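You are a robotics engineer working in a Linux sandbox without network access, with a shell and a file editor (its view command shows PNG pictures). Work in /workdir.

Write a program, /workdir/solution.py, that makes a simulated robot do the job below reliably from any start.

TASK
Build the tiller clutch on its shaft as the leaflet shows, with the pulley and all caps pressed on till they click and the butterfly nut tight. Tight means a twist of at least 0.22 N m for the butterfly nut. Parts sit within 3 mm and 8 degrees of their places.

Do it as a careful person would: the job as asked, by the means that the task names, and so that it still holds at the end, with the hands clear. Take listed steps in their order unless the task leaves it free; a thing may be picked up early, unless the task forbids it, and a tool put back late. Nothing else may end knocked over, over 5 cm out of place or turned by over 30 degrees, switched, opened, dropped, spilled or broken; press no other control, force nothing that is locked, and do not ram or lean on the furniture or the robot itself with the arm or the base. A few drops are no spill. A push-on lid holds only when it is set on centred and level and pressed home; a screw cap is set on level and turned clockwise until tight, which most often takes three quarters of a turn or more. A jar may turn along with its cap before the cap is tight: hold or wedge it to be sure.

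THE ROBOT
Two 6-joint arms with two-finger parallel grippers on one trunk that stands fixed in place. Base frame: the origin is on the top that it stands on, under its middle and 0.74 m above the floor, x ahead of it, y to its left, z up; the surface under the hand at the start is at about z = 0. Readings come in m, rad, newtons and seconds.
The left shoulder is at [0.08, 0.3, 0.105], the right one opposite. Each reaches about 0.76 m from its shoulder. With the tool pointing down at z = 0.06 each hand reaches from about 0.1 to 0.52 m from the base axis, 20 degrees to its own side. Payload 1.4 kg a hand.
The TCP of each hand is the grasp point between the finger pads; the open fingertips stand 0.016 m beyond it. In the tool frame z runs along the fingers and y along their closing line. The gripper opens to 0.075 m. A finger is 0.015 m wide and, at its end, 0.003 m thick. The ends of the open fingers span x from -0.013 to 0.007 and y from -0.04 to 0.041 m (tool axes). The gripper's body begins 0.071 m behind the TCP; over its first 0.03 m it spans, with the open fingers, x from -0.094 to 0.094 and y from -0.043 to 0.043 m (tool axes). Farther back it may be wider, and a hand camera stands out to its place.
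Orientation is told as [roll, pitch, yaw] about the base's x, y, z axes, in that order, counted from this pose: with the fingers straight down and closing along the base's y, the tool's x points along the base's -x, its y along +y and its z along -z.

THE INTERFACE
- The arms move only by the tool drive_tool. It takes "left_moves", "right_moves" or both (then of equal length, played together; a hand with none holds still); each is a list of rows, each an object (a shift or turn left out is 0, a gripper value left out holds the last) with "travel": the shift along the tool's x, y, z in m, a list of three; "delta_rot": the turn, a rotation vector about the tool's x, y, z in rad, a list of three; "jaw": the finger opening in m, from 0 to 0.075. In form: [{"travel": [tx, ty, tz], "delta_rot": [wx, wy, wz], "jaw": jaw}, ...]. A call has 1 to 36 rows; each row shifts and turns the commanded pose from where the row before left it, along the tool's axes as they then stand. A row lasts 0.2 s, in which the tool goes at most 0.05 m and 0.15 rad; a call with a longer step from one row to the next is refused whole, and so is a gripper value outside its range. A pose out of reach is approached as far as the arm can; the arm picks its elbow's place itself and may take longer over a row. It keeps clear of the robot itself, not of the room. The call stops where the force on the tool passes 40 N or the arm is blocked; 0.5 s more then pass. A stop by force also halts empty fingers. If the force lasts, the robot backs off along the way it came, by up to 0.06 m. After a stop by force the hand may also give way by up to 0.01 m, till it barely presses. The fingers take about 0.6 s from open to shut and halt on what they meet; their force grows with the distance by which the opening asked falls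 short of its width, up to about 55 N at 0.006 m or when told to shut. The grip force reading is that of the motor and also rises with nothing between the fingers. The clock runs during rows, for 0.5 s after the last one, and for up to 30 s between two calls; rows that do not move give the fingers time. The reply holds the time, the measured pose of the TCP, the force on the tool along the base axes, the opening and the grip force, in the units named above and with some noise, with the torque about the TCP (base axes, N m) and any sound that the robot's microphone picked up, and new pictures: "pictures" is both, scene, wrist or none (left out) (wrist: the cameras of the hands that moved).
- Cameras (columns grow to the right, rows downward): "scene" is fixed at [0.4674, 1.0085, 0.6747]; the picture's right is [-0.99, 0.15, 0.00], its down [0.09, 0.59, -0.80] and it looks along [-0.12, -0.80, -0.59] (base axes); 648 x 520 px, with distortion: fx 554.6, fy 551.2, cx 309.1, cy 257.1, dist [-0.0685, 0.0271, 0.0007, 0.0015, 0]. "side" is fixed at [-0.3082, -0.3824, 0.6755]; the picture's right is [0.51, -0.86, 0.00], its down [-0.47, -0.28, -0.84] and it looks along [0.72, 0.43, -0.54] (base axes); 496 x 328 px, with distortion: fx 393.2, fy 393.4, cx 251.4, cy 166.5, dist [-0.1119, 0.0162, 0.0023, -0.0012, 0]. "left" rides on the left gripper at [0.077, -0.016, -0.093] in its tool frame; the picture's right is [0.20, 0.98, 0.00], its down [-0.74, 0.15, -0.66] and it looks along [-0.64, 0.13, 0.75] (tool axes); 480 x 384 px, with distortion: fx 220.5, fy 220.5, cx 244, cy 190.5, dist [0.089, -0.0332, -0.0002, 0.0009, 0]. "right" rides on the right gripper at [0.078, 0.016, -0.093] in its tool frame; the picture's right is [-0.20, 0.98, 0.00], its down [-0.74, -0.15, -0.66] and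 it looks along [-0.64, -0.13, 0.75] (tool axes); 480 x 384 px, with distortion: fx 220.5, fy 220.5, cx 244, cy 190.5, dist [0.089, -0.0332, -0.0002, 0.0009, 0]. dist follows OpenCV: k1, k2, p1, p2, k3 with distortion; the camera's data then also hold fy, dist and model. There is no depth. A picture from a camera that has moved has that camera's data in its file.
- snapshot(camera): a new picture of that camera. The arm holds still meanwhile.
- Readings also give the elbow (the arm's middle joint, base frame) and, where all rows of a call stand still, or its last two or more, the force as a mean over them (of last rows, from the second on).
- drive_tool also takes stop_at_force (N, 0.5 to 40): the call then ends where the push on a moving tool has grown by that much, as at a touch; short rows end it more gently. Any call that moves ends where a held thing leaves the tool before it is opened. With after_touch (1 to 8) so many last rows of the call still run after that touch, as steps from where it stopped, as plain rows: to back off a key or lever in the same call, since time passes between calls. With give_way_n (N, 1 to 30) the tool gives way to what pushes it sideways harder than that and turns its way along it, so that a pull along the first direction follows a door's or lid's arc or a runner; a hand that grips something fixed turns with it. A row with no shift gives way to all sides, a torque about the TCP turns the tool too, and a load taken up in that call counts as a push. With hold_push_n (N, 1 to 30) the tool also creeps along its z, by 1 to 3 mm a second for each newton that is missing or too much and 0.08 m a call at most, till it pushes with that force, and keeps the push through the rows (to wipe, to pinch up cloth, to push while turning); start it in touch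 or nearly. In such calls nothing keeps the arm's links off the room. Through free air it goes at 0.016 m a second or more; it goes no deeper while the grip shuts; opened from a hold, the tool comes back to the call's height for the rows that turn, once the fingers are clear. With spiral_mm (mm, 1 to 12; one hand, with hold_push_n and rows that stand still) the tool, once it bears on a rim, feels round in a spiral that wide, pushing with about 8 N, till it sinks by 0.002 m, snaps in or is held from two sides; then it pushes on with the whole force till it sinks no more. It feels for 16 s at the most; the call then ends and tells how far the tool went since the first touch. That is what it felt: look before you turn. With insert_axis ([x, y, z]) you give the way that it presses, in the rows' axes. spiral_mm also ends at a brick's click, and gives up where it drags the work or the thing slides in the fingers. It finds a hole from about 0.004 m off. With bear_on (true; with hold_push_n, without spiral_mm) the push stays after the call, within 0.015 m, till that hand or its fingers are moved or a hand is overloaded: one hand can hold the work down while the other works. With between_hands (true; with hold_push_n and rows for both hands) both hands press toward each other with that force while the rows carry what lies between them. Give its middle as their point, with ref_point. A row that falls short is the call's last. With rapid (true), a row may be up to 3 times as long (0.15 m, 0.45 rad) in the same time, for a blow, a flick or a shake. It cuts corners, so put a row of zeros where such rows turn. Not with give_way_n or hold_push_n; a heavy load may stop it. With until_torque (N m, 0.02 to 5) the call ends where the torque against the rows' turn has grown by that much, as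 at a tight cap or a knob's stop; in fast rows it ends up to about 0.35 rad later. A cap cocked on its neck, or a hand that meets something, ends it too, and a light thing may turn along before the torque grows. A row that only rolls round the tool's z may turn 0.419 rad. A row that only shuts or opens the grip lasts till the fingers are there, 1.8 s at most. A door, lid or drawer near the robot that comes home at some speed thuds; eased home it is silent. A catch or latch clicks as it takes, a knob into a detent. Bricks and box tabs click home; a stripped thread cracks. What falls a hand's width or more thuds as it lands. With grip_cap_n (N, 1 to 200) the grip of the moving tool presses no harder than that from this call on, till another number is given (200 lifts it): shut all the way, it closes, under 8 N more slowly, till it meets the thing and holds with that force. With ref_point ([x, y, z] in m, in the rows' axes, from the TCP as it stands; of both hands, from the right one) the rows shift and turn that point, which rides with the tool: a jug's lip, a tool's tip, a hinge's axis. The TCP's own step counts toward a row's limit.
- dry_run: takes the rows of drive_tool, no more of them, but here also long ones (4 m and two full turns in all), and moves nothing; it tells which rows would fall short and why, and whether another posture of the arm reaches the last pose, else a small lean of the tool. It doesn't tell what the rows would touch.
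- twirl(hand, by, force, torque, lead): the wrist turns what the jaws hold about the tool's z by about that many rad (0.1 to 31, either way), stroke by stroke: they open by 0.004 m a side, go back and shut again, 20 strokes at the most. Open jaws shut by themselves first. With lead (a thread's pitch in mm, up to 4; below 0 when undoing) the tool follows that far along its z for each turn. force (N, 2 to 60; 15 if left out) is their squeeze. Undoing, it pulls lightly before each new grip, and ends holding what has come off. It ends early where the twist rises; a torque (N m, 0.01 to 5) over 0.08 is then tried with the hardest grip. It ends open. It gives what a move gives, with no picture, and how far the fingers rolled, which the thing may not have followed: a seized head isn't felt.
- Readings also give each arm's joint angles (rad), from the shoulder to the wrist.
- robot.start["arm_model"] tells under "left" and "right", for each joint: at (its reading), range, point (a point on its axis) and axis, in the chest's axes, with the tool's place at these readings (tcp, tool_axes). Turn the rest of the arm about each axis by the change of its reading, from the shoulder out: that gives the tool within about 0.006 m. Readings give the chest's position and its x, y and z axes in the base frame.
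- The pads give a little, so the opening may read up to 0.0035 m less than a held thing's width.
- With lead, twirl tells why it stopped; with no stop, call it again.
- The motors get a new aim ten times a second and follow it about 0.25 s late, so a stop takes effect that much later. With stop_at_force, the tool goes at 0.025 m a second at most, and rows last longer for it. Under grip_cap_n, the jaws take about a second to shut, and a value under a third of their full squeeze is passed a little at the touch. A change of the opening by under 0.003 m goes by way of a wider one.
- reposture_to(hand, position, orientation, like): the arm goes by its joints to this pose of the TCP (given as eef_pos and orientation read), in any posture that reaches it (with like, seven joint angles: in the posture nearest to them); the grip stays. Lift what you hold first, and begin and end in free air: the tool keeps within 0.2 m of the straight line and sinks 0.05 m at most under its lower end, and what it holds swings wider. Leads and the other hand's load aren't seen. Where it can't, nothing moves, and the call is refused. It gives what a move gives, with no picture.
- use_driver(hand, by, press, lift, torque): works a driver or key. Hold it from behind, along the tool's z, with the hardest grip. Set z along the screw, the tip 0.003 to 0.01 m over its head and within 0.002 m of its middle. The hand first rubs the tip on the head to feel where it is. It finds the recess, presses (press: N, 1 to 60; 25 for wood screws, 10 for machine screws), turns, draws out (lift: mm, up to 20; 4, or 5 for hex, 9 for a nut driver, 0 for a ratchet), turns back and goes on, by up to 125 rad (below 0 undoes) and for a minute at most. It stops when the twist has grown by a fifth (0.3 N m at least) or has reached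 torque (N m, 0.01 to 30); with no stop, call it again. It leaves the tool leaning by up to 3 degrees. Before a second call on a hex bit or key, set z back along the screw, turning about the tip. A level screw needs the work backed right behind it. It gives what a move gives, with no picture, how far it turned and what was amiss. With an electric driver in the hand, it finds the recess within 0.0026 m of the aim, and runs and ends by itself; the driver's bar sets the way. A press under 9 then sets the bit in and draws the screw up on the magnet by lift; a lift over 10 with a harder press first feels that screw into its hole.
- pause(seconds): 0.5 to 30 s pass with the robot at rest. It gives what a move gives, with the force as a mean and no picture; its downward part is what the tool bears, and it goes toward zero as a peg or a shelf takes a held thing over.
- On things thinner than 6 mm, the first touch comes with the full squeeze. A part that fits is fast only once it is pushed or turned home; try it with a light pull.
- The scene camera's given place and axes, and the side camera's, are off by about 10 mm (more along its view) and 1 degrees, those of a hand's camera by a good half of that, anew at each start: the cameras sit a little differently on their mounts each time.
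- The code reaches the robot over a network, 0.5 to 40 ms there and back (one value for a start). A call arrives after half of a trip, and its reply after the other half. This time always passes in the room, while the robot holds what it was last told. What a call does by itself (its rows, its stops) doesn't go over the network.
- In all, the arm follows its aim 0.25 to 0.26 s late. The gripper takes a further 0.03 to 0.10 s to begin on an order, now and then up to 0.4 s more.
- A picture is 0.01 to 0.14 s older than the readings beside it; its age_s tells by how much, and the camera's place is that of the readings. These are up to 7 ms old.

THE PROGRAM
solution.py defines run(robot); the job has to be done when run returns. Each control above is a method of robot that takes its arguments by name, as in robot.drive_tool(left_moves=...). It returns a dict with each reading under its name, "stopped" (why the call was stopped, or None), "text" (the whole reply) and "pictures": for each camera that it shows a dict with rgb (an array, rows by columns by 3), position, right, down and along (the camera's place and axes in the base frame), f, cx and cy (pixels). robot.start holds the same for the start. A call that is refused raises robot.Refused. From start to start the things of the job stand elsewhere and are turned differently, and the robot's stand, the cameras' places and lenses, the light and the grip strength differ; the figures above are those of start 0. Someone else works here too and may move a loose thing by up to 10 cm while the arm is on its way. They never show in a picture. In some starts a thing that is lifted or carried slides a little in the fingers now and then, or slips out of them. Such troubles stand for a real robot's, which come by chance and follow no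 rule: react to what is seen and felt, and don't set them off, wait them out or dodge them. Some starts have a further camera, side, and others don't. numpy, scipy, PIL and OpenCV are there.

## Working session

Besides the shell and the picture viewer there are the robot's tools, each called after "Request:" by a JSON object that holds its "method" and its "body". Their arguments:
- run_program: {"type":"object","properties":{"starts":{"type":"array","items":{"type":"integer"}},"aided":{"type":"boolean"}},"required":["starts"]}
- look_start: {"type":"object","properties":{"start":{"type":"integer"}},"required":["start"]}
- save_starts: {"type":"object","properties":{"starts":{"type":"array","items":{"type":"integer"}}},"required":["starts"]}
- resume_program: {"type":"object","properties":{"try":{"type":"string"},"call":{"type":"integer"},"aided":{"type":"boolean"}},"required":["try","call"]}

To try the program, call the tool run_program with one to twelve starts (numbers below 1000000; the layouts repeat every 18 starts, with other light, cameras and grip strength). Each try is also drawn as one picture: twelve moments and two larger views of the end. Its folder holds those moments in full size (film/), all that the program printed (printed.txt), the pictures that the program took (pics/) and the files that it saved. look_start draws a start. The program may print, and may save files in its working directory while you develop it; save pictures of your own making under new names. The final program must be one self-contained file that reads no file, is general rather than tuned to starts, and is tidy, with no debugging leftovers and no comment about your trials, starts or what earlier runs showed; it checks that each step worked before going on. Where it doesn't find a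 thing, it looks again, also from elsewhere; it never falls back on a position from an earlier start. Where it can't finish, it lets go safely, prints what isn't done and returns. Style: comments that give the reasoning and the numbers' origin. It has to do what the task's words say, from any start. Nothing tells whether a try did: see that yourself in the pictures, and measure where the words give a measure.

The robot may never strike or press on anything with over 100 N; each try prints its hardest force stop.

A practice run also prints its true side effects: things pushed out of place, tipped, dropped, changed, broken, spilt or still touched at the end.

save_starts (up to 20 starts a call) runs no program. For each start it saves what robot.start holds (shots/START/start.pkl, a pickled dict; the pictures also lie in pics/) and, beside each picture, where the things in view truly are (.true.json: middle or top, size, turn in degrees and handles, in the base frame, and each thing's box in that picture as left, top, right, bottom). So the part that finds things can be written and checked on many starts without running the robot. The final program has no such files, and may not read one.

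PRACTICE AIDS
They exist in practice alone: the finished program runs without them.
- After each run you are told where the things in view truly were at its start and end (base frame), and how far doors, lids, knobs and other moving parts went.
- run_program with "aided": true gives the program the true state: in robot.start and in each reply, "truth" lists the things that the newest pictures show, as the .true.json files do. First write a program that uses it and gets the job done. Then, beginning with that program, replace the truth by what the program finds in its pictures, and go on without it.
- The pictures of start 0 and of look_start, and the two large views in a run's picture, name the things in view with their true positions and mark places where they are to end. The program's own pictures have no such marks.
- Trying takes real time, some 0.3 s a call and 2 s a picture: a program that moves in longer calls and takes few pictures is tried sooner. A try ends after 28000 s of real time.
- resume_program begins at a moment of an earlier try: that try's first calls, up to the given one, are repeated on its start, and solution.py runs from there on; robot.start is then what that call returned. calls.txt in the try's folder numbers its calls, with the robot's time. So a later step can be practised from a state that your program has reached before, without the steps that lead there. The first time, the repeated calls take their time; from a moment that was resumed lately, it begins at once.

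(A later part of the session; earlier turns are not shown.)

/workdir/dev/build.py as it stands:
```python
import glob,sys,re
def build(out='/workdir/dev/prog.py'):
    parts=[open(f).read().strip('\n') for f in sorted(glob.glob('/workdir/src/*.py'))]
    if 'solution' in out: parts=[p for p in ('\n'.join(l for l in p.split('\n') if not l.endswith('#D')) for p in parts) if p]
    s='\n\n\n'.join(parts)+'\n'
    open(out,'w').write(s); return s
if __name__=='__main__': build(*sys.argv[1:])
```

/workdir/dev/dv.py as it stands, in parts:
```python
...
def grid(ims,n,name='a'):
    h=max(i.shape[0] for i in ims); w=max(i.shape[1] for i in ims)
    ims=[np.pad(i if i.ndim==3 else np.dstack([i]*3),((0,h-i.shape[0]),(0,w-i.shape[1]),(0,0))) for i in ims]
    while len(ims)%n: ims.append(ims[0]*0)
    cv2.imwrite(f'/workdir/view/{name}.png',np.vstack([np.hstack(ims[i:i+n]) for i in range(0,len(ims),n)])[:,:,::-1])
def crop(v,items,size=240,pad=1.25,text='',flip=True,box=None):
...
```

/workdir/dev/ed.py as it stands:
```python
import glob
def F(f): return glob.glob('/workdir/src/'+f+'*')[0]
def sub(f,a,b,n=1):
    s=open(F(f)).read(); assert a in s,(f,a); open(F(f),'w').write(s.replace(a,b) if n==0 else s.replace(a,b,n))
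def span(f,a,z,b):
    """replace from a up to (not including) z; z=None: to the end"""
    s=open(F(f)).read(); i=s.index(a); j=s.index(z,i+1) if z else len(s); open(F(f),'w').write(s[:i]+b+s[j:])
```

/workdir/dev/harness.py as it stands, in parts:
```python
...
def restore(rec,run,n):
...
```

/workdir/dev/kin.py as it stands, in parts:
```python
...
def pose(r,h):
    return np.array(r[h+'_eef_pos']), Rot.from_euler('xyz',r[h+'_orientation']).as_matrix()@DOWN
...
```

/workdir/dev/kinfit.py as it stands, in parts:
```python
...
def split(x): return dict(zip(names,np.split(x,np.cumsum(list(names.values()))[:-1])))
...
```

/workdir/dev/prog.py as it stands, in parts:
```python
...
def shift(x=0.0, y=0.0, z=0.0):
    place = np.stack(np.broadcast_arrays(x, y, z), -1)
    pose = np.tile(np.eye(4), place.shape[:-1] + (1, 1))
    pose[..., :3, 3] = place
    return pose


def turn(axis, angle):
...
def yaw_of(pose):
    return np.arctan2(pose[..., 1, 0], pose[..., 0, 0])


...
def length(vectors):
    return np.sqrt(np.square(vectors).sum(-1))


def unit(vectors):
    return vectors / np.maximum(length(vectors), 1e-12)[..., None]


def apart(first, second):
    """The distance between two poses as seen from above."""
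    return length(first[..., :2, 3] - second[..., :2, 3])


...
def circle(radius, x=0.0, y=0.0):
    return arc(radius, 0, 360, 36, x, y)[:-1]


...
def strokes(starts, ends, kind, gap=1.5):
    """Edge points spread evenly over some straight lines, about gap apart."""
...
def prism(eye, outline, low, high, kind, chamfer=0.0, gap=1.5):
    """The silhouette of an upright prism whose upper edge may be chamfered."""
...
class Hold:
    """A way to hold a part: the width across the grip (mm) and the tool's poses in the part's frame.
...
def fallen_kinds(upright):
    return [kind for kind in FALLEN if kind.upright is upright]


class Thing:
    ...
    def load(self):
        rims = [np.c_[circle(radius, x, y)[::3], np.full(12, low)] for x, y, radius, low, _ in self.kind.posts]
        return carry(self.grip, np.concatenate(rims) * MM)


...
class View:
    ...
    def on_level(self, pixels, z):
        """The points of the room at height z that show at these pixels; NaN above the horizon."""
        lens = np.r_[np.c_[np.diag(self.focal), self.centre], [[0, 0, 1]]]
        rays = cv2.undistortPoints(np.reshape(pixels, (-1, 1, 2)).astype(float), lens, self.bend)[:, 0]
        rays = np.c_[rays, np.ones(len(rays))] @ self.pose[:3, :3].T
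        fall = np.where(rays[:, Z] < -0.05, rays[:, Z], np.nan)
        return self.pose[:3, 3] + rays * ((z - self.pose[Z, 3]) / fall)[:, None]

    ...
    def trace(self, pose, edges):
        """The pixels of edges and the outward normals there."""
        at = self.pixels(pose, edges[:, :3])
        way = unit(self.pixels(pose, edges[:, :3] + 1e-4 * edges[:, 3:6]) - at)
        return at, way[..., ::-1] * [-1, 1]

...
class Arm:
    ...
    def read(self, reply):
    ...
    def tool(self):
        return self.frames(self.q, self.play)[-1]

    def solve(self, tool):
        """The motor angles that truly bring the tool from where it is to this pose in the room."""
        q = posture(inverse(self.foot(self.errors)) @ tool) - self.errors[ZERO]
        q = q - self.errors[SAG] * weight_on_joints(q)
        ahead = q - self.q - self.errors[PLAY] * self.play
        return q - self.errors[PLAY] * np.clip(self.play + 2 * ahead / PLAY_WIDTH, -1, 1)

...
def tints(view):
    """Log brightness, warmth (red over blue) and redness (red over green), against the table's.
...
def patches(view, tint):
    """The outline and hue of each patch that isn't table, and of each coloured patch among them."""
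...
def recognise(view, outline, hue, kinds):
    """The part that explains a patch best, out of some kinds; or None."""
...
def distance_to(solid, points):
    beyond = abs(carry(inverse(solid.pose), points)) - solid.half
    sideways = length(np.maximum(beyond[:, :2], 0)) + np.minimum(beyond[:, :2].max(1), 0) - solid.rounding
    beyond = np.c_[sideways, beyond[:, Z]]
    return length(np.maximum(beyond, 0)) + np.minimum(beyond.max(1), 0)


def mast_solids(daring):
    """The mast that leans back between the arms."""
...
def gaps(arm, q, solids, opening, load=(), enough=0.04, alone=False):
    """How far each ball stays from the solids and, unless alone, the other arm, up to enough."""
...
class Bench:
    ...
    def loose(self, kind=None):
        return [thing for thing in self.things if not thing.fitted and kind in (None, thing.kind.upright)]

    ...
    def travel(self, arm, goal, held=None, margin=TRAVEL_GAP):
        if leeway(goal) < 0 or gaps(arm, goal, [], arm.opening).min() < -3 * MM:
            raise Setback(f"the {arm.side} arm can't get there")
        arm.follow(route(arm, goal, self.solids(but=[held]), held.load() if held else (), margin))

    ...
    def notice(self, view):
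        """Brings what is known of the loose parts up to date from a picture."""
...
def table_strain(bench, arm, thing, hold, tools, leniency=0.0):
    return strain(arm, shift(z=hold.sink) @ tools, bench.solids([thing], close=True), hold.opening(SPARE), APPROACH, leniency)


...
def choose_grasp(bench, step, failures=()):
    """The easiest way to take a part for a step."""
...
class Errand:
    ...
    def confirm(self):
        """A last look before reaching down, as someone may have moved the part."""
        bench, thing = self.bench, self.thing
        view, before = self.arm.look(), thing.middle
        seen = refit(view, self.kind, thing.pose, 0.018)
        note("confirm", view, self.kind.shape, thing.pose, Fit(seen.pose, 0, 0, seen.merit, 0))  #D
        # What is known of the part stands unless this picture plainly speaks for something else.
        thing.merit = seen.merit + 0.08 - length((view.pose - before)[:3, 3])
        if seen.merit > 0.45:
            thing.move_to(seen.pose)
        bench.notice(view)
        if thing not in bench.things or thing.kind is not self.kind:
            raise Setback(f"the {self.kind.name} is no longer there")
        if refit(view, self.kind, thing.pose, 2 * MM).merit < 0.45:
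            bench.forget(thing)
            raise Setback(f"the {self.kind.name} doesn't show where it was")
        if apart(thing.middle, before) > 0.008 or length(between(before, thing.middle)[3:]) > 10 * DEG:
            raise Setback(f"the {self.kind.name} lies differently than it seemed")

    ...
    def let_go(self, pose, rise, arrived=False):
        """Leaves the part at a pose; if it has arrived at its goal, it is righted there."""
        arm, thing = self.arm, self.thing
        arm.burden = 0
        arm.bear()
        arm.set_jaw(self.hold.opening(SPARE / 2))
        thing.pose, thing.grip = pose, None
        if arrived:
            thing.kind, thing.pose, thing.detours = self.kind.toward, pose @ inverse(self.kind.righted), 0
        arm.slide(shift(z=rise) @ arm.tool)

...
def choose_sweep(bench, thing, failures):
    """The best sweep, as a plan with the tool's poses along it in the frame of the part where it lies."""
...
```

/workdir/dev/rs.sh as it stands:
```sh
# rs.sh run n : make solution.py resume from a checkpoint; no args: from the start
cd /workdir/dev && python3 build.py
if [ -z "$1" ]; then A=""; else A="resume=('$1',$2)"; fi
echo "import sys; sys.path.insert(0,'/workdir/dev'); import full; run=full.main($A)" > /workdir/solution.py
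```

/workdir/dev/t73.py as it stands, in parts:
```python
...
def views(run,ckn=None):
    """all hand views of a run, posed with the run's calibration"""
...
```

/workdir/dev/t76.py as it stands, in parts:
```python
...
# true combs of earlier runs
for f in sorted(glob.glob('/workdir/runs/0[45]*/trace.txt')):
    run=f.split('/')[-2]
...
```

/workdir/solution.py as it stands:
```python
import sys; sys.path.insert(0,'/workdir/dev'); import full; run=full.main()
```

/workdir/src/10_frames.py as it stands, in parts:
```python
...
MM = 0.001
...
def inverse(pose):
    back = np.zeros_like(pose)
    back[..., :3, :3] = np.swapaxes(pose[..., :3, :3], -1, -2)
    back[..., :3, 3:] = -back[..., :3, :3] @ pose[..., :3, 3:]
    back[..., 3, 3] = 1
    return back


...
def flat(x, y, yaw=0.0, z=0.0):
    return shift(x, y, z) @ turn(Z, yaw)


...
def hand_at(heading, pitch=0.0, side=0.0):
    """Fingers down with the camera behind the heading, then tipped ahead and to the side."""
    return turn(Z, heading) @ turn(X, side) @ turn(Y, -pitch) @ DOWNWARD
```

```bash
cd /workdir/dev; cat nv.py pv.py; awk '$1+0>=50 && $1+0<=175 || $1+0>=570' ../runs/054_start141/trace.txt | cut -c1-130
```

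```text
from dv import *
# usage: nv.py run_start tag lo hi
N=[]
for d in sys.argv[1].split(','):
    for f in sorted(glob.glob(f'/workdir/runs/{d}/notes.pkl')): N+=pickle.load(open(f,'rb'))
tag=sys.argv[2] if len(sys.argv)>2 else 'all'; lo,hi=(int(sys.argv[3]),int(sys.argv[4])) if len(sys.argv)>4 else (0,1e9)
ims=[n[6] for n in N if (tag=='all' or n[1] in tag) and lo<=n[0]<=hi]; grid(ims[:60],min(10,len(ims)))
from dv import *
# pv.py run start n...   show snapshots by call number
L={r.get('n'):r for r in log(int(sys.argv[1]),sys.argv[2])}; ims=[]
for n in map(int,sys.argv[3:]):
    while L[n]['name']!='snapshot': n+=1
    c=L[n]['args']['camera']; im=np.ascontiguousarray(np.uint8(L[n]['pictures'][c]['rgb'])[::-1,::-1] if c in FEET else L[n]['pictures'][c]['rgb']); cv2.putText(im,f'{n} {c}',(4,16),0,.5,(255,255,0)); ims.append(im)
grid(ims,min(3,len(ims)))
  53 confirm [ 1.1 -0.6  0.   0.   0.   0.4] 0.98 
  56 closed [ 0.1  0.6 -0.3] 0.0633 
  58 grip [-0.  -0.3 -0.2 -0.1  0.3 -0. ] 0.86 
  58 wide [-0.4 -0.3  0.5 -0.1  1.3 -0.1] 0.88 
  61 grip [-0.1 -0.   0.1 -0.1  0.2 -0. ] 0.84 
  61 wide [-0.5 -0.   0.8 -0.1  1.3 -0. ] 0.86 
  61 base [-1.2 -0.7  1.6 -0.2  0.2  0.1] 0.66 
  65 fed [ 0.4 -0.4  0.1] [ 2.  -0.5  0.9] 
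  65 seated [ 0.4 -0.4  0.1] 
 68 plan shoe right  3.9 0.4 [ 0.35 -0.13] 
  73 confirm [ 1.1 -0.5  0.   0.   0.   0.4] 1.08 
  76 closed [1.1 0.  1.3] 0.0633 
  78 grip [-0.2 -0.3 -0.9 -0.1  0.3 -0.2] 0.81 
  78 wide [-0.5 -0.2 -0.2 -0.1  1.5 -0.2] 0.83 
  81 grip [ 0.1 -0.   0.  -0.2  0.2 -0.1] 0.77 
  81 wide [-0.3  0.   0.7 -0.1  1.5 -0.1] 0.79 
  81 base [-0.2 -1.   1.6 -0.1 -0.2 -0.4] 0.61 
  87 fed [ 1.1  0.4 17.9] [1.4 1.8 1.3] 
  90 fed [ 0.8  0.7 17. ] [-0.1  0.7  4.6] 
  93 fed [-2.2 -1.1 17.4] [ 0.3 -0.1  2.6] 
  96 fed [ 0.5  0.9 17.6] [2.5 1.9 4.2] 
  99 fed [ 0.3  0.6 17.1] [1.2 0.9 3.9] 
  102 fed [-0.  -1.1 17.1] [1.  0.7 6. ] 
  105 fed [-0.7 -0.1 17.4] [-0.5 -0.5  1.4] 
  108 fed [ 0.8  0.8 17.8] [1.8 1.3 2.9] 
  111 fed [-0.1 -1.6 16.8] [1.4 1.1 5.2] 
  114 fed [ 1.2  1.  17.3] [2.2 0.7 5.2] 
  117 fed [-1.9 -1.6 16.9] [1.5 0.6 5. ] 
  120 fed [-0.5 -1.6 17.7] [1.9 2.6 2. ] 
  123 fed [ 0.2  1.2 17.4] [-0.1 -1.6  0.6] 
  126 fed [ 1.3  0.8 17.3] [-2.7 -3.1 -0.5] 
  129 fed [-2.  -1.3 17.5] [1.7 1.  2.8] 
  132 fed [ 0.5 -2.5 17.4] [-0.4  0.3  1.7] 
  135 fed [ 0.3  0.7 16.9] [-1.8 -1.9  1.7] 
  137 fed [ 2.8  3.8 23. ] [-3.1 -2.5 -1.8] 
  140 fed [-2.4  0.8 17. ] [2.8 2.3 5.3] 
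  143 fed [-0.  -0.1 16.7] [-2.5 -0.3  3.3] 
  146 fed [-1.8 -3.7 17.3] [1.2 1.  2.2] 
  148 fed [ 4.   3.5 26.4] [-0.1 -0.3 -0.2] 
149 ! Trying again, as the shoe doesn't go on.
150 ! Recovering by other means, as the right arm can't reach there.
  153 down [ 0.5  0.4 -0.6] [-2.   0.3  0.6] 
 156 plan shoe right  5.1 0.4 [ 0.4  -0.28] 
  160 confirm [-0.3 -0.5  0.   0.   0.   0. ] 1.07 
  163 closed [ 0.4 -0.1 -0.4] 0.0633 
  165 grip [ 0.4 -0.3 -0.8 -0.2  0.3 -0.2] 0.86 
  165 wide [ 0.  -0.3 -0.2 -0.1  1.3 -0.2] 0.87 
  168 grip [ 0.  -0.1  0.  -0.2  0.2 -0.1] 0.74 
  168 wide [-0.4 -0.   0.8 -0.1  1.5 -0.1] 0.75 
  168 base [ 1.5  0.9  0.6  0.  -0.1 -0.1] 0.59 
  175 fed [ 0.5  0.2 -0.2] [3.4 3.2 1.1] 
  175 seated [ 0.5  0.2 -0.2] 
  575 base [ 0.6 -1.   0.4 -0.   0.1  0.2] 0.66 
  575 verify [-0.4 -0.4 -2.  -0.1 -0.4 87.5] 0.56 
 575 plan thread cap left  inf 1.2 [ 0.78 -0.04] 
575 ! Looking again, as no hand gets at the thread cap where it seems to lie.
575 ! search [0.59 0.13] ['thread cap']
578 ! search [ 0.69 -0.18] ['thread cap']
582 ! search [ 0.77 -0.04] ['thread cap']
 585 plan thread cap right  22.9 1.3 [ 0.78 -0.04] 
  589 confirm [ 0.2 -0.   0.   0.   0.   0.1] 1.1 
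  592 down [-0.9  1.5  1.8] [-3.52 -1.3   2.25] 
  593 swept [-2.7  1.4  1.3] [ 1.9 -1.3  1. ] 
 595 plan thread cap left  12.6 1.2 [0.73 0.08] 
  600 confirm [-4.6  2.7  0.   0.   0.  -2.1] 1.11 
  607 down [-0.6 -3.3 -2.5] [-0.77  0.35  3.35] 
  608 swept [-25.3   0.1  -8.7] [1.3 2.8 3.4] 
 610 plan thread cap left  9.4 0.8 [0.65 0.01] 
  614 confirm [ 6.  -4.2  0.   0.   0.  -0.7] 0.97 
  620 closed [ 0.9  0.6 -1.3] 0.0141 
  622 grip [ 0.8  0.2  1.7 -0.   0.   0. ] 0.93 
  622 wide [-2.6 -0.1  3.  -0.  -5.8 -0. ] 0.88 
  625 down [ 1.5 -3.2 -0.6] [0.1 1.  1.4] 
 628 plan thread cap left  3.5 0.4 [ 0.26 -0.08] 
  632 confirm [ 0.4 -0.2  0.   0.   0.  -2.2] 1.11 
  635 closed [ 0.1  0.5 -0.3] 0.014 
  637 grip [ 0.6  0.1  0.   0.  -0.   0. ] 0.98 
  637 wide [ 0.7  0.1  0.   0.  -0.7  0. ] 0.98 
  640 grip [ 0.1  0.  -0.   0.  -0.   0. ] 0.97 
  640 wide [ 0.4  0.1 -0.1  0.  -1.   0. ] 0.98 
  640 base [-1.2 -1.4  2.2 -0.3  0.1 -0. ] 0.81 
  644 fed [-0.4  0.1  1.3] [ 3.5 -1.9  2.4] 
  648 seated [-0.2  0.5 -1.1] 
```

```bash
cd /workdir/dev; cat dv.py; python3 nv.py 054_start144 confirm,grip 500 640
```

```text
import sys; sys.path.insert(0,'/workdir/dev')
import build
if "solution" not in " ".join(f.filename for f in __import__("traceback").extract_stack()): build.build()
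from prog import *
import prog, pickle, json, glob, time
np.set_printoptions(precision=2,suppress=True,linewidth=190)
K6=np.r_[[1000]*3,[1/DEG]*3]
def start(s): return pickle.load(open(f'/workdir/shots/{s}/start.pkl','rb'))
def truth(s):
    T={}
    for f in glob.glob(f'/workdir/shots/{s}/pics/*.true.json'):
        for t in json.load(open(f))['things']: T[t['name'],tuple(t['centre'])]=t
    return list(T.values())
def log(n,s='*'): return pickle.load(open(sorted(glob.glob(f'/workdir/runs/{n:03d}_start{s}/log.pkl'))[0],'rb'))
def grid(ims,n,name='a'):
    h=max(i.shape[0] for i in ims); w=max(i.shape[1] for i in ims)
    ims=[np.pad(i if i.ndim==3 else np.dstack([i]*3),((0,h-i.shape[0]),(0,w-i.shape[1]),(0,0))) for i in ims]
    while len(ims)%n: ims.append(ims[0]*0)
    cv2.imwrite(f'/workdir/view/{name}.png',np.vstack([np.hstack(ims[i:i+n]) for i in range(0,len(ims),n)])[:,:,::-1])
def crop(v,items,size=240,pad=1.25,text='',flip=True,box=None):
    U=[v.pixels(p,v.edges(s,p)[:,:3]) for s,p in items]
    if not len(U[0]): return np.zeros((size,size,3),np.uint8)
    u=np.clip(U[0],0,v.rgb.shape[1::-1]) if box is None else box; c=(u.min(0)+u.max(0))/2; k=max(12,np.ptp(u,axis=0).max())*pad/size*(-1 if flip else 1)
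    im=cv2.warpAffine(v.rgb,np.array([[k,0,c[0]-k*size/2],[0,k,c[1]-k*size/2]]),(size,size),flags=cv2.INTER_CUBIC|cv2.WARP_INVERSE_MAP)
    for uv,col in zip(U,[(0,255,0),(255,0,255),(0,255,255),(255,255,255)]):
        if len(uv):
          for a in (uv[v.shows(uv)]-c)/k+size/2: cv2.circle(im,tuple(np.round(a*8).astype(int).tolist()),4,col,-1,cv2.LINE_AA,3)
    cv2.putText(im,text,(2,12),0,.4,(0,0,0),3); cv2.putText(im,text,(2,12),0,.4,(255,255,255),1)
    return im
def plot(series,w=1200,h=200,name='a',x=None):
    ims=[]
    for S in series:
        S=np.asarray(S,float).reshape(len(S),-1); im=np.full((h,w,3),255,np.uint8); lo,hi=np.nanmin(S),np.nanmax(S)+1e-9; st=10**np.floor(np.log10((hi-lo)/3)); st*=5 if (hi-lo)/st>16 else 2 if (hi-lo)/st>8 else 1
        fy=lambda v:h-8-(v-lo)/(hi-lo)*(h-16); xs=40+np.arange(len(S))*(w-50)/len(S)
        for v in np.arange(np.ceil(lo/st),hi/st)*st: cv2.line(im,(0,int(fy(v))),(w,int(fy(v))),(215,)*3); cv2.putText(im,f'{v:.4g}',(0,int(fy(v))+3),0,.35,(0,0,0))
        for i in range(0,len(S),10): cv2.line(im,(int(xs[i]),0),(int(xs[i]),h),(215,)*3); cv2.putText(im,str(i if x is None else x[i]),(int(xs[i]),h-1),0,.3,(0,0,0))
        for c,col in zip(S.T,[(255,0,0),(0,160,0),(0,0,255),(220,160,0),(200,0,200),(0,180,180)]):
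            P=np.int32(np.c_[xs,fy(c)]); cv2.polylines(im,[P],False,col,1,cv2.LINE_AA); [cv2.circle(im,tuple(p.tolist()),2,col,-1) for p in P]
        im[0]=0; ims.append(im)
    grid(ims,1,name)
```

View /workdir/view/a.png

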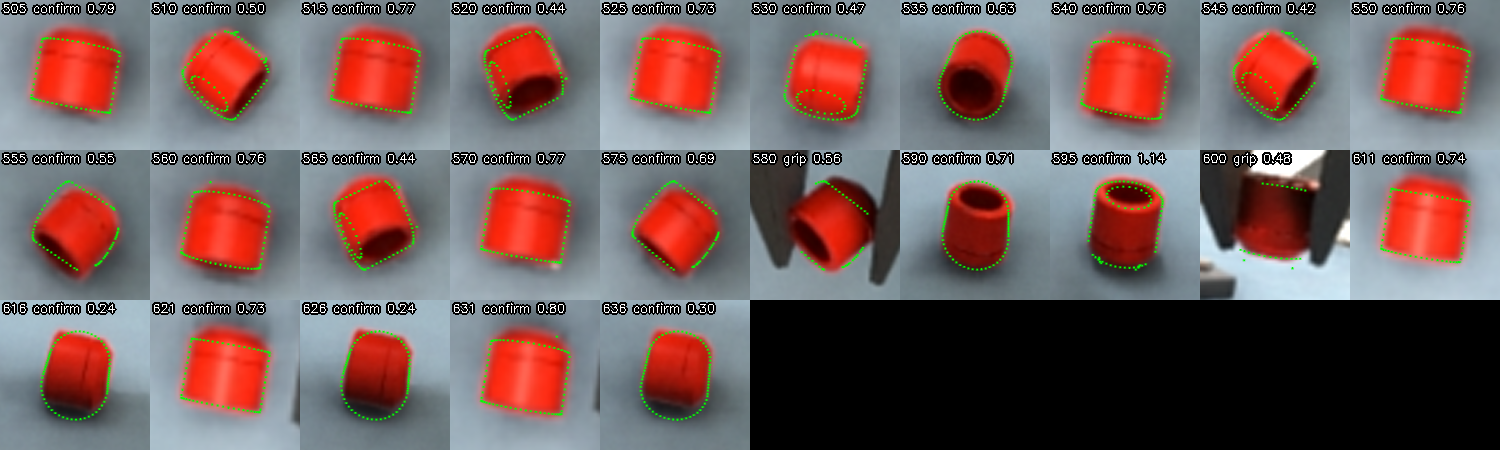

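```bash
cd /workdir; cat src/20_shapes.py; grep -n "def pin_cap_shape" -B3 -A32 src/25_parts.py
```

```text
# --------------------------------------------------------------------------------------------
# Shapes. A shape is a function that tells which edges are seen from an eye, all in mm in the
# thing's own frame. An edge is a row: a point, the direction of the edge (the thing lies to
# its left as seen from the eye) and the kind of contrast to expect across it.
# --------------------------------------------------------------------------------------------

# MOUTH is the rim of the hole in a cap, which is darker inside.
ANY, WARMER, BRIGHTER, DARKER, MOUTH = range(5)


def circle(radius, x=0.0, y=0.0):
    return arc(radius, 0, 360, 36, x, y)[:-1]


def arc(radius, first, last, pieces, x=0.0, y=0.0):
    angle = np.linspace(first, last, pieces + 1) * DEG
    return np.c_[x + radius * np.cos(angle), y + radius * np.sin(angle)]


def rectangle(half_x, half_y, x=0.0):
    return np.array([[1, 1], [-1, 1], [-1, -1], [1, -1]]) * [half_x, half_y] + [x, 0.0]


def strokes(starts, ends, kind, gap=1.5):
    """Edge points spread evenly over some straight lines, about gap apart."""
    starts, ends = np.reshape(starts, (-1, 3)), np.reshape(ends, (-1, 3))
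    marks = np.r_[0, np.cumsum(length(ends - starts))]
    count = int(np.ceil(marks[-1] / gap))
    along = (np.arange(count) + 0.5) * marks[-1] / max(count, 1)
    line = np.searchsorted(marks, along) - 1
    way = unit(ends - starts)[line]
    return np.c_[starts[line] + way * (along - marks[line])[:, None], way, np.full(count, kind)]


def loop(outline, z, kind, gap=1.5):
    """All of a level, counter-clockwise outline."""
    corners = np.c_[outline, np.full(len(outline), z)]
    return strokes(corners, np.roll(corners, -1, 0), kind, gap)


def facing(eye, edges):
    """Which points of a loop lie on walls that are turned toward the eye."""
    toward = eye - edges[:, :3]
    return toward[:, X] * edges[:, 4] - toward[:, Y] * edges[:, 3] > 0


def from_side(eye, edges):
    """A level loop as it runs for an eye that may be under it."""
    edges[eye[Z] < edges[:, Z], 3:6] *= -1
    return edges


def prism(eye, outline, low, high, kind, chamfer=0.0, gap=1.5):
    """The silhouette of an upright prism whose upper edge may be chamfered."""
    foot, head = loop(outline, low, kind, gap), loop(outline, high - chamfer, kind, gap)
    foot = foot[facing(eye, foot) == (eye[Z] > low)]
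    head = head[facing(eye, head) != (eye[Z] > high)]
    # Where the chamfer is turned away from the eye, its upper edge is the one that shows.
    slope = np.c_[head[:, 4], -head[:, 3], np.ones(len(head))]
    hidden = ((eye - head[:, :3]) * slope).sum(1) < 0
    head[hidden, :3] += chamfer * slope[hidden] * [-1, -1, 1]
    corners = np.c_[outline, np.full(len(outline), low)]
    front = facing(eye, np.c_[corners, np.roll(corners, -1, 0) - corners])
    rising, falling = corners[~front & np.roll(front, 1)], corners[front & ~np.roll(front, 1)]
    up = [0, 0, high - chamfer - low]
    flanks = strokes(np.r_[rising, falling + up], np.r_[rising + up, falling], kind, gap)
    return np.r_[from_side(eye, foot), from_side(eye, head), flanks]


def bore(eye, outline, low, high, kind=DARKER, gap=1.2):
    """The mouth of a hole at the end that the eye sees, unless it is seen nearly edge on."""
    if max(low - eye[Z], eye[Z] - high) < 0.2 * length(eye):
        return np.zeros((0, 7))
    return from_side(eye, loop(outline, high if eye[Z] > high else low, kind, gap))


def posts_in(frame, pose, posts):
    """Upright cylinders that stand in a pose's frame, told in another frame and a little wider."""
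    posts = np.array(posts, float)
    x, y, low = (carry(inverse(frame) @ pose, posts[:, [0, 1, 3]] * MM) / MM).T
    return list(zip(x, y, posts[:, 2] + 1.5, low, low + posts[:, 4] - posts[:, 3]))


def unhidden(eye, edges, posts):
    """The edges that are not behind any upright cylinder (x, y, radius, low, high)."""
    posts, points = np.array(posts, float), edges[:, None, :3]
    ray = eye - points + 1e-9
    ends = np.clip([(posts[:, 3] + 0.3 - points[..., Z]) / ray[..., Z], (posts[:, 4] - 0.3 - points[..., Z]) / ray[..., Z]], 0, 1)
    to_axis = posts[:, :2] - points[..., :2]
    nearest = (to_axis * ray[..., :2]).sum(-1) / np.square(ray[..., :2]).sum(-1)
    nearest = np.clip(nearest, ends.min(0), ends.max(0))
    inside = length(to_axis - nearest[..., None] * ray[..., :2]) < posts[:, 2] - 0.3
    return edges[~(inside & (ends[0] != ends[1])).any(1)]
37-    return unhidden(eye, np.concatenate([prism(eye, SHOE_OUTLINE, 0, 13, ANY), *holes]), core)
38-
39-
40:def pin_cap_shape(eye):
41-    return np.r_[prism(eye, circle(6.9), 0, 9.65, WARMER, 1.35, 1), bore(eye, circle(3.5), 0, np.inf, MOUTH)]
42-
43-
44-def thread_cap_shape(eye):
45-    return np.r_[prism(eye, circle(7.4), 0, 13.8, WARMER, 2.8, 1), bore(eye, circle(4.9), 0, np.inf, MOUTH, 1.5)]
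46-
47-
48-def sleeve_shape(eye):
49-    rim = loop(circle(9.5), 27.4, BRIGHTER)
50-    return np.r_[prism(eye, circle(9.7), 0.8, 27.4, WARMER), rim[facing(eye, rim)], bore(eye, circle(6.3), 0.8, 27.4)]
51-
52-
53-def thrust_washer_shape(eye):
54-    return np.r_[prism(eye, circle(16.6), 0, 2.9, ANY), bore(eye, circle(6.5), 0, 2.9, ANY)]
55-
56-
57-def top_washer_shape(eye):
58-    rim = loop(circle(13.5), 2.9, ANY)
59-    return np.r_[prism(eye, circle(13.55), 0, 2.9, ANY, gap=4), rim, bore(eye, circle(5.6), 0, 2.9, ANY)]
60-
61-
62-def board_shape(eye):
63-    return prism(eye, rectangle(55, 28), 0, 10, WARMER, gap=3)
64-
65-
66-def pulley_shape(eye):
67-    edges = [loop(circle(28.2), 17.4, WARMER), prism(eye, circle(28.05), 0.8, 2, ANY, gap=4), bore(eye, circle(15.15), 0, 17.4)]
68-    return unhidden(eye, np.concatenate(edges), [(0, 0, 28, 15.3, 17.4), (0, 0, 19, 2.5, 15.3)])
69-
70-
71-def pulley_from_side(eye):
72-    flanges = [(0, 0, 28.2, 0, 2.1), (0, 0, 28.2, 15.3, 17.4)]
```

```bash
cd /workdir/dev; cat > /tmp/e2.py <<'EOF'
from ed import *
sub('20','''def bore(eye''','''def dome(eye, profile, kind, gap=1.0):
    """The silhouette of a round, convex body with this profile of radii and heights."""
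    points = np.concatenate([np.c_[circle(radius), np.full(36, z)] for radius, z in profile])
    rays, sight = points - eye, unit(points.mean(0) - eye)
    right = unit(np.cross(sight, np.eye(3)[abs(sight).argmin()]))
    seen = rays @ np.c_[right, np.cross(right, sight)] / (rays @ sight)[:, None]
    corners = points[cv2.convexHull(np.float32(seen), returnPoints=False)[:, 0]]
    return strokes(corners, np.roll(corners, -1, 0), kind, gap)


def bore(eye''')
EOF
PYTHONPATH=. python3 /tmp/e2.py; grep -n "prism(" ../src/*.py | cut -c1-170
cat > t78.py <<'EOF'
from t73 import *
prog.note=lambda *a:None
b,N,get=views('054_start144',None)
NT=[n for n in pickle.load(open('/workdir/runs/054_start144/notes.pkl','rb')) if n[1]=='confirm' and n[0]>470]
old=THREAD_CAP.shape
def mk(prof): return lambda eye: np.r_[dome(eye,prof,WARMER), bore(eye, circle(4.9), 0, np.inf, MOUTH, 1.5)]
ims=[]
for name,sh in (('old',old),('a',mk([(7.4,0),(7.4,11),(4.6,13.8)])),('b',mk([(6.8,0),(7.4,.6),(7.4,10.2),(6.4,12.5),(4.2,13.8)]))):
    THREAD_CAP.shape=sh; THREAD_CAP_ON_SIDE.untipped_shape=sh; out=[]
    for r in NT:
        v=get(r[0]); t=tints(v)
        o,h=min(((o,h) for o,h in patches(v,t) if h==RED),key=lambda p:length(v.on_level(p[0].mean(0),.01)[0]-r[3][:3,3]))
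        th=recognise(v,o,h,STANDING+fallen_kinds(THREAD_CAP)); out.append(f'{th.kind.turns}/{yaw_of(th.pose)/DEG:.0f}/{th.merit:.2f}')
        if r[0] in (472,505,510,530,535,555,595,611,616,626): ims.append(crop(v,[(th.kind.shape,th.pose)],150,1.5,f'{name} {r[0]} {th.merit:.2f}'))
    print(name,*out)
grid(ims,10)
EOF
python3 t78.py
```

```text
../src/20_shapes.py:53:def prism(eye, outline, low, high, kind, chamfer=0.0, gap=1.5):
../src/25_parts.py:27:    edges.append(prism(eye, circle(42.3), 39.6, ROTOR_TOP, ANY, gap=3.5))
../src/25_parts.py:29:        post = prism(eye, circle(radius, x, y), low + 1, high, DARKER if high == GUIDE_TOP else ANY, 0.5, 2)
../src/25_parts.py:37:    return unhidden(eye, np.concatenate([prism(eye, SHOE_OUTLINE, 0, 13, ANY), *holes]), core)
../src/25_parts.py:41:    return np.r_[prism(eye, circle(6.9), 0, 9.65, WARMER, 1.35, 1), bore(eye, circle(3.5), 0, np.inf, MOUTH)]
../src/25_parts.py:45:    return np.r_[prism(eye, circle(7.4), 0, 13.8, WARMER, 2.8, 1), bore(eye, circle(4.9), 0, np.inf, MOUTH, 1.5)]
../src/25_parts.py:50:    return np.r_[prism(eye, circle(9.7), 0.8, 27.4, WARMER), rim[facing(eye, rim)], bore(eye, circle(6.3), 0.8, 27.4)]
../src/25_parts.py:54:    return np.r_[prism(eye, circle(16.6), 0, 2.9, ANY), bore(eye, circle(6.5), 0, 2.9, ANY)]
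../src/25_parts.py:59:    return np.r_[prism(eye, circle(13.55), 0, 2.9, ANY, gap=4), rim, bore(eye, circle(5.6), 0, 2.9, ANY)]
../src/25_parts.py:63:    return prism(eye, rectangle(55, 28), 0, 10, WARMER, gap=3)
../src/25_parts.py:67:    edges = [loop(circle(28.2), 17.4, WARMER), prism(eye, circle(28.05), 0.8, 2, ANY, gap=4), bore(eye, circle(15.15), 0, 17.4)]
../src/25_parts.py:73:    edges = [prism(eye, circle(radius), low, high, ANY) for _, _, radius, low, high in flanges] + [bore(eye, circle(15.15), 0, 17.4, ANY)]
../src/25_parts.py:78:    edges = [prism(eye, circle(48.5), 0, 27, ANY, 2.7, 2.5), loop(circle(15.1), 48.8, BRIGHTER, 2), bore(eye, circle(10.2), 0, 48.8)]
../src/25_parts.py:94:    edges = [prism(eye, circle(8.6), 0, 12, ANY), bore(eye, circle(5.23), 0, 12, ANY)]
old 0/2/1.07 1/-135/0.89 1/-45/1.00 1/-135/0.89 1/-44/1.06 1/-134/0.91 1/138/0.82 1/-46/0.96 1/-137/0.88 1/-44/0.99 1/-135/0.91 1/-44/1.01 1/-136/0.85 1/-43/1.07 1/-135/0.90 1/-42/0.79 2/2/1.12 2/-1/1.11 1/130/0.91 1/-139/1.00 1/128/0.91 1/-140/1.01 1/130/0.91 1/-140/0.99
a 0/3/1.09 1/-45/1.02 1/-44/1.12 1/-44/1.01 1/-45/1.09 1/-44/1.02 1/-44/1.02 1/-44/1.14 1/-43/0.98 1/-43/1.12 1/-44/1.02 1/-44/1.12 1/-43/0.90 1/-45/1.11 1/-43/1.01 1/-45/0.97 2/-0/1.12 2/0/1.15 1/-140/1.01 1/-139/0.97 1/-140/1.02 1/-141/0.97 1/-139/1.02 1/-140/0.96
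b 0/-1/1.02 1/-44/1.05 1/-44/1.14 1/-44/1.04 1/-44/1.06 1/-44/1.04 1/-44/1.02 1/-44/1.09 1/-43/1.01 1/-43/1.12 1/-43/1.03 1/-45/1.12 1/-43/0.95 1/-44/1.09 1/-43/1.02 1/-45/1.00 2/2/1.11 2/1/1.18 1/-139/1.03 1/-139/0.98 1/-140/1.03 1/-140/0.98 1/-140/1.01 1/-140/0.99
```

View /workdir/view/a.png

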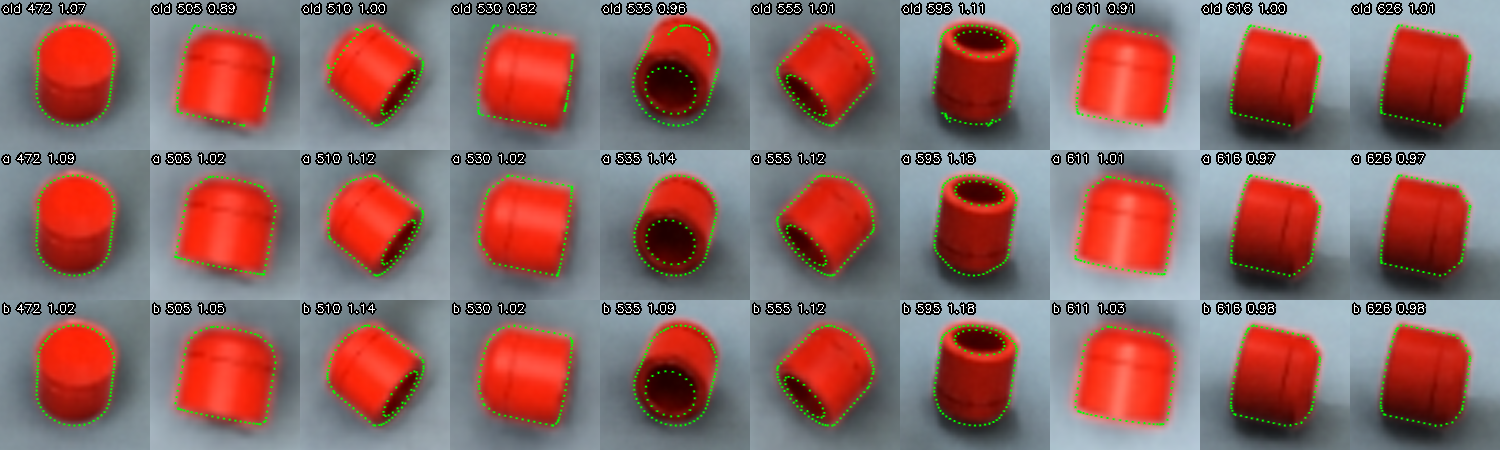

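```bash
cd /workdir/dev; cat > /tmp/e3.py <<'EOF'
from ed import *
sub('25','prism(eye, circle(6.9), 0, 9.65, WARMER, 1.35, 1)','dome(eye, [(6.9, 0), (6.9, 8.3), (5.55, 9.65)], WARMER)')
sub('25','prism(eye, circle(7.4), 0, 13.8, WARMER, 2.8, 1)','dome(eye, [(7.4, 0), (7.4, 11), (4.6, 13.8)], WARMER)')
EOF
PYTHONPATH=. python3 /tmp/e3.py
cat > t79.py <<'EOF'
from t73 import *
prog.note=lambda *a:None
new=PIN_CAP.shape
old=lambda eye: np.r_[prism(eye, circle(6.9), 0, 9.65, WARMER, 1.35, 1), bore(eye, circle(3.5), 0, np.inf, MOUTH)]
ims=[]
for f in sorted(glob.glob('/workdir/runs/0[45]*/trace.txt')):
    run=f.split('/')[-2]; ns=[]; on=False
    for l in open(f):
        if ' plan ' in l: on='pin cap' in l and ' F' in l
        if on and ' confirm ' in l: ns.append(int(l.split()[0]))
    if not ns: continue
    try: b,N,get=views(run)
    except Exception as e: continue
    NT={n[0]:n for n in pickle.load(open(f'/workdir/runs/{run}/notes.pkl','rb')) if n[1]=='confirm'}
    for n in ns[:5]:
        v=get(n); t=tints(v); r=NT[n]; P=[(o,h) for o,h in patches(v,t) if h==YELLOW and length(v.on_level(o.mean(0),.01)[0]-r[3][:3,3])<.02]
        if not P: continue
        for name,sh in (('old',old),('new',new)):
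            PIN_CAP.shape=sh; PIN_CAP_ON_SIDE.untipped_shape=sh
            th=recognise(v,P[-1][0],YELLOW,STANDING+fallen_kinds(PIN_CAP))
            if th: ims.append(crop(v,[(th.kind.shape,th.pose)],120,1.5,f'{name} {th.kind.turns} {yaw_of(th.pose)/DEG:.0f} {th.merit:.2f}'))
print(len(ims)); grid(ims[:72],12)
EOF
python3 t79.py
cat > t80.py <<'EOF'
from t73 import *
b=restore(None,'054_start143',194); th=b.loose(PIN_CAP)[0]; L={r.get('n'):r for r in log(54,143)}
for a in b.arms: a.read(L[200])
NT=pickle.load(open('/workdir/runs/054_start143/notes.pkl','rb'))
b2,N,get=views('054_start143',194); b2.notice(get(198)); print([(t.pose[:2,3],t.merit) for t in b2.loose(PIN_CAP)])
th.pose=b2.loose(PIN_CAP)[-1].pose
for d in (0,4,8,12):
    b.link.daring=d; p=choose_grasp(b,STEPS[1]); s=choose_sweep(b,th,[]); a=p.arm; tool=th.pose@p.turn@p.grasp
    print(d,p.strain,a.side,'sweep',s.strain,s.arm.side)
    for h in (0,.045):
        q=a.solve(shift(z=h)@tool); g=gaps(a,q,[],.03)[0]; print('   ',q,g.min()*1000,g.argmin(), tool[:3,2],tool[:3,0])
EOF
python3 t80.py
```

```text
44
[(array([0.17, 0.3 ]), np.float64(0.7206639527927876)), (array([0.16, 0.37]), np.float64(0.68962073787442))]
0 inf left sweep inf left
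    [ 0.27  0.26  2.28  1.14 -0.16  0.24] -7.274392741481388 39 [-0.56  0.02 -0.83] [-0.82  0.03  0.56]
    [ 0.27  0.15  2.2   1.33 -0.16  0.24] -6.426817557481625 39 [-0.56  0.02 -0.83] [-0.82  0.03  0.56]
4 inf left sweep inf left
    [ 0.27  0.26  2.28  1.14 -0.16  0.24] -7.274392741481388 39 [-0.56  0.02 -0.83] [-0.82  0.03  0.56]
    [ 0.27  0.15  2.2   1.33 -0.16  0.24] -6.426817557481625 39 [-0.56  0.02 -0.83] [-0.82  0.03  0.56]
8 inf left sweep inf left
    [ 0.27  0.26  2.28  1.14 -0.16  0.24] -7.274392741481388 39 [-0.56  0.02 -0.83] [-0.82  0.03  0.56]
    [ 0.27  0.15  2.2   1.33 -0.16  0.24] -6.426817557481625 39 [-0.56  0.02 -0.83] [-0.82  0.03  0.56]
12 22.25962780319942 left sweep inf left
    [ 0.04 -0.66  2.7   1.12 -0.58 -1.71] -0.07286075656823959 34 [-0.08  0.56 -0.83] [ 0.11 -0.82 -0.56]
    [ 0.05 -0.7   2.53  1.32 -0.58 -1.71] -5.070533606855436 34 [-0.08  0.56 -0.83] [ 0.11 -0.82 -0.56]
```

View /workdir/view/a.png

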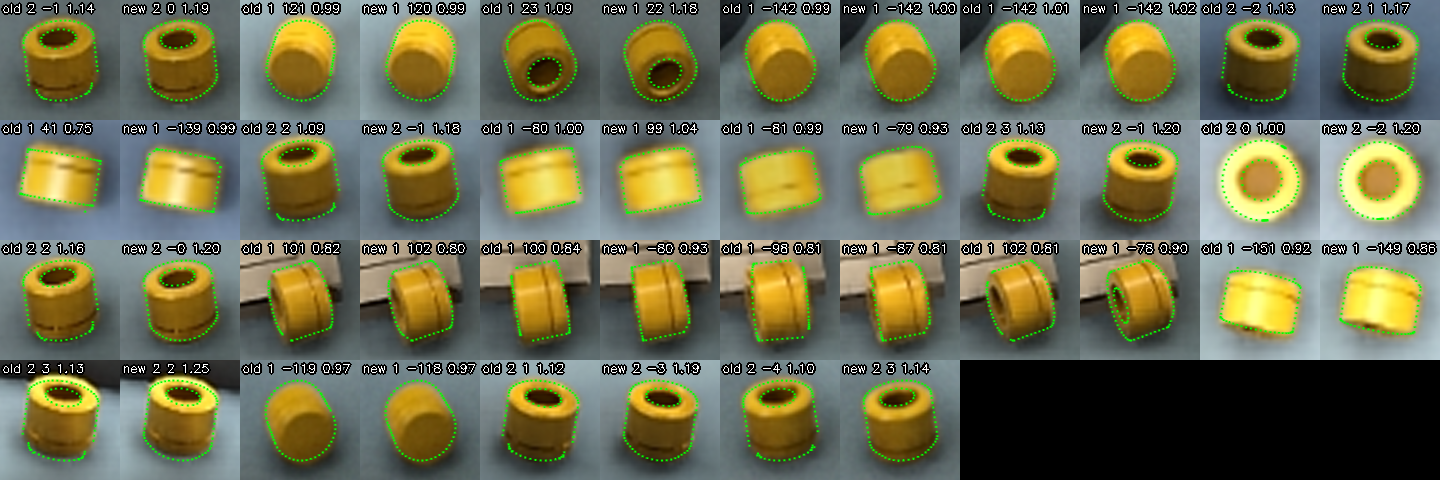

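```bash
cd /workdir/dev; sed -n '/^def hand_at/,/^$/p;/^def leeway/,/^$/p;/^LIMITS/,/^$/p' ../src/10_frames.py; grep -n "RANGE\|LIMIT" ../src/10_frames.py; cat > t81.py <<'EOF'
from t73 import *
b=restore(None,'054_start143',194); th=b.loose(PIN_CAP)[0]; b.things=[th]; b.leaflet=[]
for a in b.arms: a.errors=USUAL_ERRORS.copy()
def hold(p):
    h=Hold(14,3); t=shift(5*MM*np.sin(p),0,FINGER_FRONT*MM*abs(np.sin(p)))@hand_at(0,p); h.grasps=shift(z=3*MM)@t@inverse(FINGERTIPS); return h
H=[hold(np.arange(-.6,.96,.1)),hold(np.r_[np.arange(-1.1,-.65,.1),1,1.1])]
for x in np.arange(.26,-.13,-.02):
    s=''
    for y in np.arange(.52,-.05,-.02):
        c='#'; th.pose=flat(x,y)
        if min(distance_to(o,np.array([[x,y,.005]]))[0] for o in TRUE_FEET+mast_solids(12))<.007: c='O'
        else:
          for ch,d,h in (('.',0,0),('4',4,0),('p',0,1),('8',8,0),('q',6,1),('c',12,0),('r',12,1)):
            b.link.daring=d
            if any(np.isfinite(table_strain(b,a,th,H[h],th.pose@turn(Z,ROUND)[:,None]@H[h].grasps)).any() for a in b.arms): c=ch; break
        s+=c+' '
    print(f'{x:5.2f}',s)
EOF
python3 t81.py
```

```text
def leeway(q):
    """How far (rad) a posture is from a joint's end, or from having the wrist over the foot.

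def hand_at(heading, pitch=0.0, side=0.0):
    """Fingers down with the camera behind the heading, then tipped ahead and to the side."""
    return turn(Z, heading) @ turn(X, side) @ turn(Y, -pitch) @ DOWNWARD
 0.26 # # 8 . . . . . . . . . . . . . . . . . . . . . . . . . . 
 0.24 # # 8 . . . . . . . . . . . . . . . . . . . . . . . . . . 
 0.22 # # 8 . . . . . . . . . . . . . . . . . . . . . . . . . . 
 0.20 # # 8 . . . . . . . . . . . . . . . . . . . . . . . . . . 
 0.18 # # 4 . . . . . . . . . . . . . . . . . . . . . . . . . . 
 0.16 # # 4 . . . . . . . . . . . . . . . . . . . . . . . . . . 
 0.14 # # 4 . . . . . . 4 4 8 4 . . . . . . . . . . . . . . . . 
 0.12 # # 4 . . . . . 8 # # # # 8 4 . . . . . . . . . . . . . . 
 0.10 # # 4 . . # O O O O O O O O O O O . . . . . . . . . . . . 
 0.08 # # 8 c # # O O O O O O O O O O O 4 . . . . . . . . . . . 
 0.06 # # # # # # O O O O O O O O O O O 8 . . . . . . . . . . . 
 0.04 # # # c # # O O O O O O O O O O O 8 . . . . . . 4 O O O 4 
 0.02 # # # 8 4 # O O O O O O O O O O O . . . . . . 4 O O O O O 
 0.00 # # # 4 . . . . # # # # # # # 8 . . . . . . . . O O O O O 
-0.02 # # # 4 . . . . 8 c 8 8 4 . . . . . . . . . . . O O O O O 
-0.04 # # c 4 . . . . . . . . . . . . . . . . . . . . 4 O O O 4 
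-0.06 # # c 8 . . . . . . . . . . . . . . . . . . . . . 4 c 4 . 
-0.08 # # # c . . . . . . . . . . . . . . . . . . . . . . 4 . . 
-0.10 # # # 8 8 . . . . . . . . . . . . . . . . . . . . . . . . 
-0.12 # # # 4 8 . . . . . . . . . . . . . . . . . . . . . . . . 
```

```bash
cd /workdir/dev; cat > /tmp/e4.py <<'EOF'
from ed import *
sub('70','gaps(arm, goal, [], arm.opening).min() < -3 * MM:','gaps(arm, goal, [], arm.opening).min() < -(3 + 0.5 * self.link.daring) * MM:')
sub('85','''        thing.merit = seen.merit + 0.08 - length((view.pose - before)[:3, 3])
''','''        thing.merit = max(thing.merit * (seen.merit > 0.75), seen.merit + 0.08 - length((view.pose - before)[:3, 3]))
''')
sub('85','apart(thing.middle, before) > 0.008','apart(thing.middle, before) > 0.013')
sub('85','''        thing.pose, thing.grip = pose, None
''','''        thing.pose, thing.grip, thing.merit = pose, None, 0.0
''')
EOF
PYTHONPATH=. python3 /tmp/e4.py; bash rs.sh 054_start143 194
```

```text
(no output)
```

Request:
{"method": "resume_program", "body": {"try": "054_start143", "call": 194}}

```text
start 143: the program ran to its end; ended at 484 s after 51 calls; force stops 0; side effects: none; picture: runs/055_start143/film.png
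truly, at the start (base frame, m): clutch shoe middle [0.436, 0.183, 0.007], turned 2.0 degrees; clutch shoe middle [0.455, -0.056, 0.007], turned 90.0 degrees; clutch shoe middle [0.408, -0.143, 0.007], turned -149.0 degrees; thrust washer middle [0.252, 0.147, 0.023], turned 36.0 degrees; bearing sleeve middle [0.238, 0.026, 0.014], turned 91.0 degrees; clutch drum middle [0.539, 0.111, 0.025], turned 25.0 degrees; top washer middle [0.298, 0.181, 0.023], turned 36.0 degrees; pin cap middle [0.175, -0.014, 0.005], turned -52.0 degrees; pin cap middle [0.17, 0.296, 0.005], turned 83.0 degrees; pin cap middle [0.206, -0.174, 0.005], turned 132.0 degrees; belt pulley middle [0.679, 0.112, 0.009], turned 79.0 degrees; butterfly nut middle [0.582, -0.127, 0.011], turned 168.0 degrees; thread cap middle [0.645, -0.147, 0.007], turned 162.0 degrees; clutch leaflet middle [0.423, 0.368, 0.133], turned 0.0 degrees; washer peg board middle [0.275, 0.164, 0.014], turned 36.0 degrees
truly, at the end (base frame, m): clutch shoe middle [0.417, 0.031, 0.052], turned -53.0 degrees; clutch shoe middle [0.412, 0.082, 0.052], turned 65.0 degrees; clutch shoe middle [0.371, 0.052, 0.052], turned -175.0 degrees; thrust washer middle [0.252, 0.147, 0.023], turned 36.0 degrees; bearing sleeve middle [0.238, 0.026, 0.014], turned 91.0 degrees; clutch drum middle [0.539, 0.111, 0.025], turned 25.0 degrees; top washer middle [0.298, 0.181, 0.023], turned 36.0 degrees; pin cap middle [0.4, 0.022, 0.063], turned 0.0 degrees; pin cap middle [0.163, 0.364, 0.005], turned 76.0 degrees; pin cap middle [0.429, 0.072, 0.063], turned -160.0 degrees; belt pulley middle [0.679, 0.112, 0.009], turned 79.0 degrees; butterfly nut middle [0.582, -0.127, 0.011], turned 168.0 degrees; thread cap middle [0.645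, -0.147, 0.007], turned 162.0 degrees; washer peg board middle [0.275, 0.164, 0.014], turned 36.0 degrees; clutch leaflet middle [0.423, 0.368, 0.133], turned 0.0 degrees
198 pin cap doesn't show where it was.
200 left arm finds no clear way.
202 left arm finds no clear way.
204 left arm finds no clear way.
206 left arm finds no clear way.
208 left arm finds no clear way.
210 left arm finds no clear way.
212 left arm finds no clear way.
214 left arm finds no clear way.
216 left arm finds no clear way.
218 left arm finds no clear way.
220 left arm finds no clear way.
222 left arm finds no clear way.
224 left arm finds no clear way.
226 left arm finds no clear way.
228 left arm finds no clear way.
230 left arm finds no clear way.
232 left arm finds no clear way.
234 left arm finds no clear way.
236 left arm finds no clear way.
238 left arm finds no clear way.
240 left arm finds no clear way.
242 left arm finds no clear way.
244 left arm finds no clear way.
245 GAVE UP the pin cap didn't go on in 24 attempts
```

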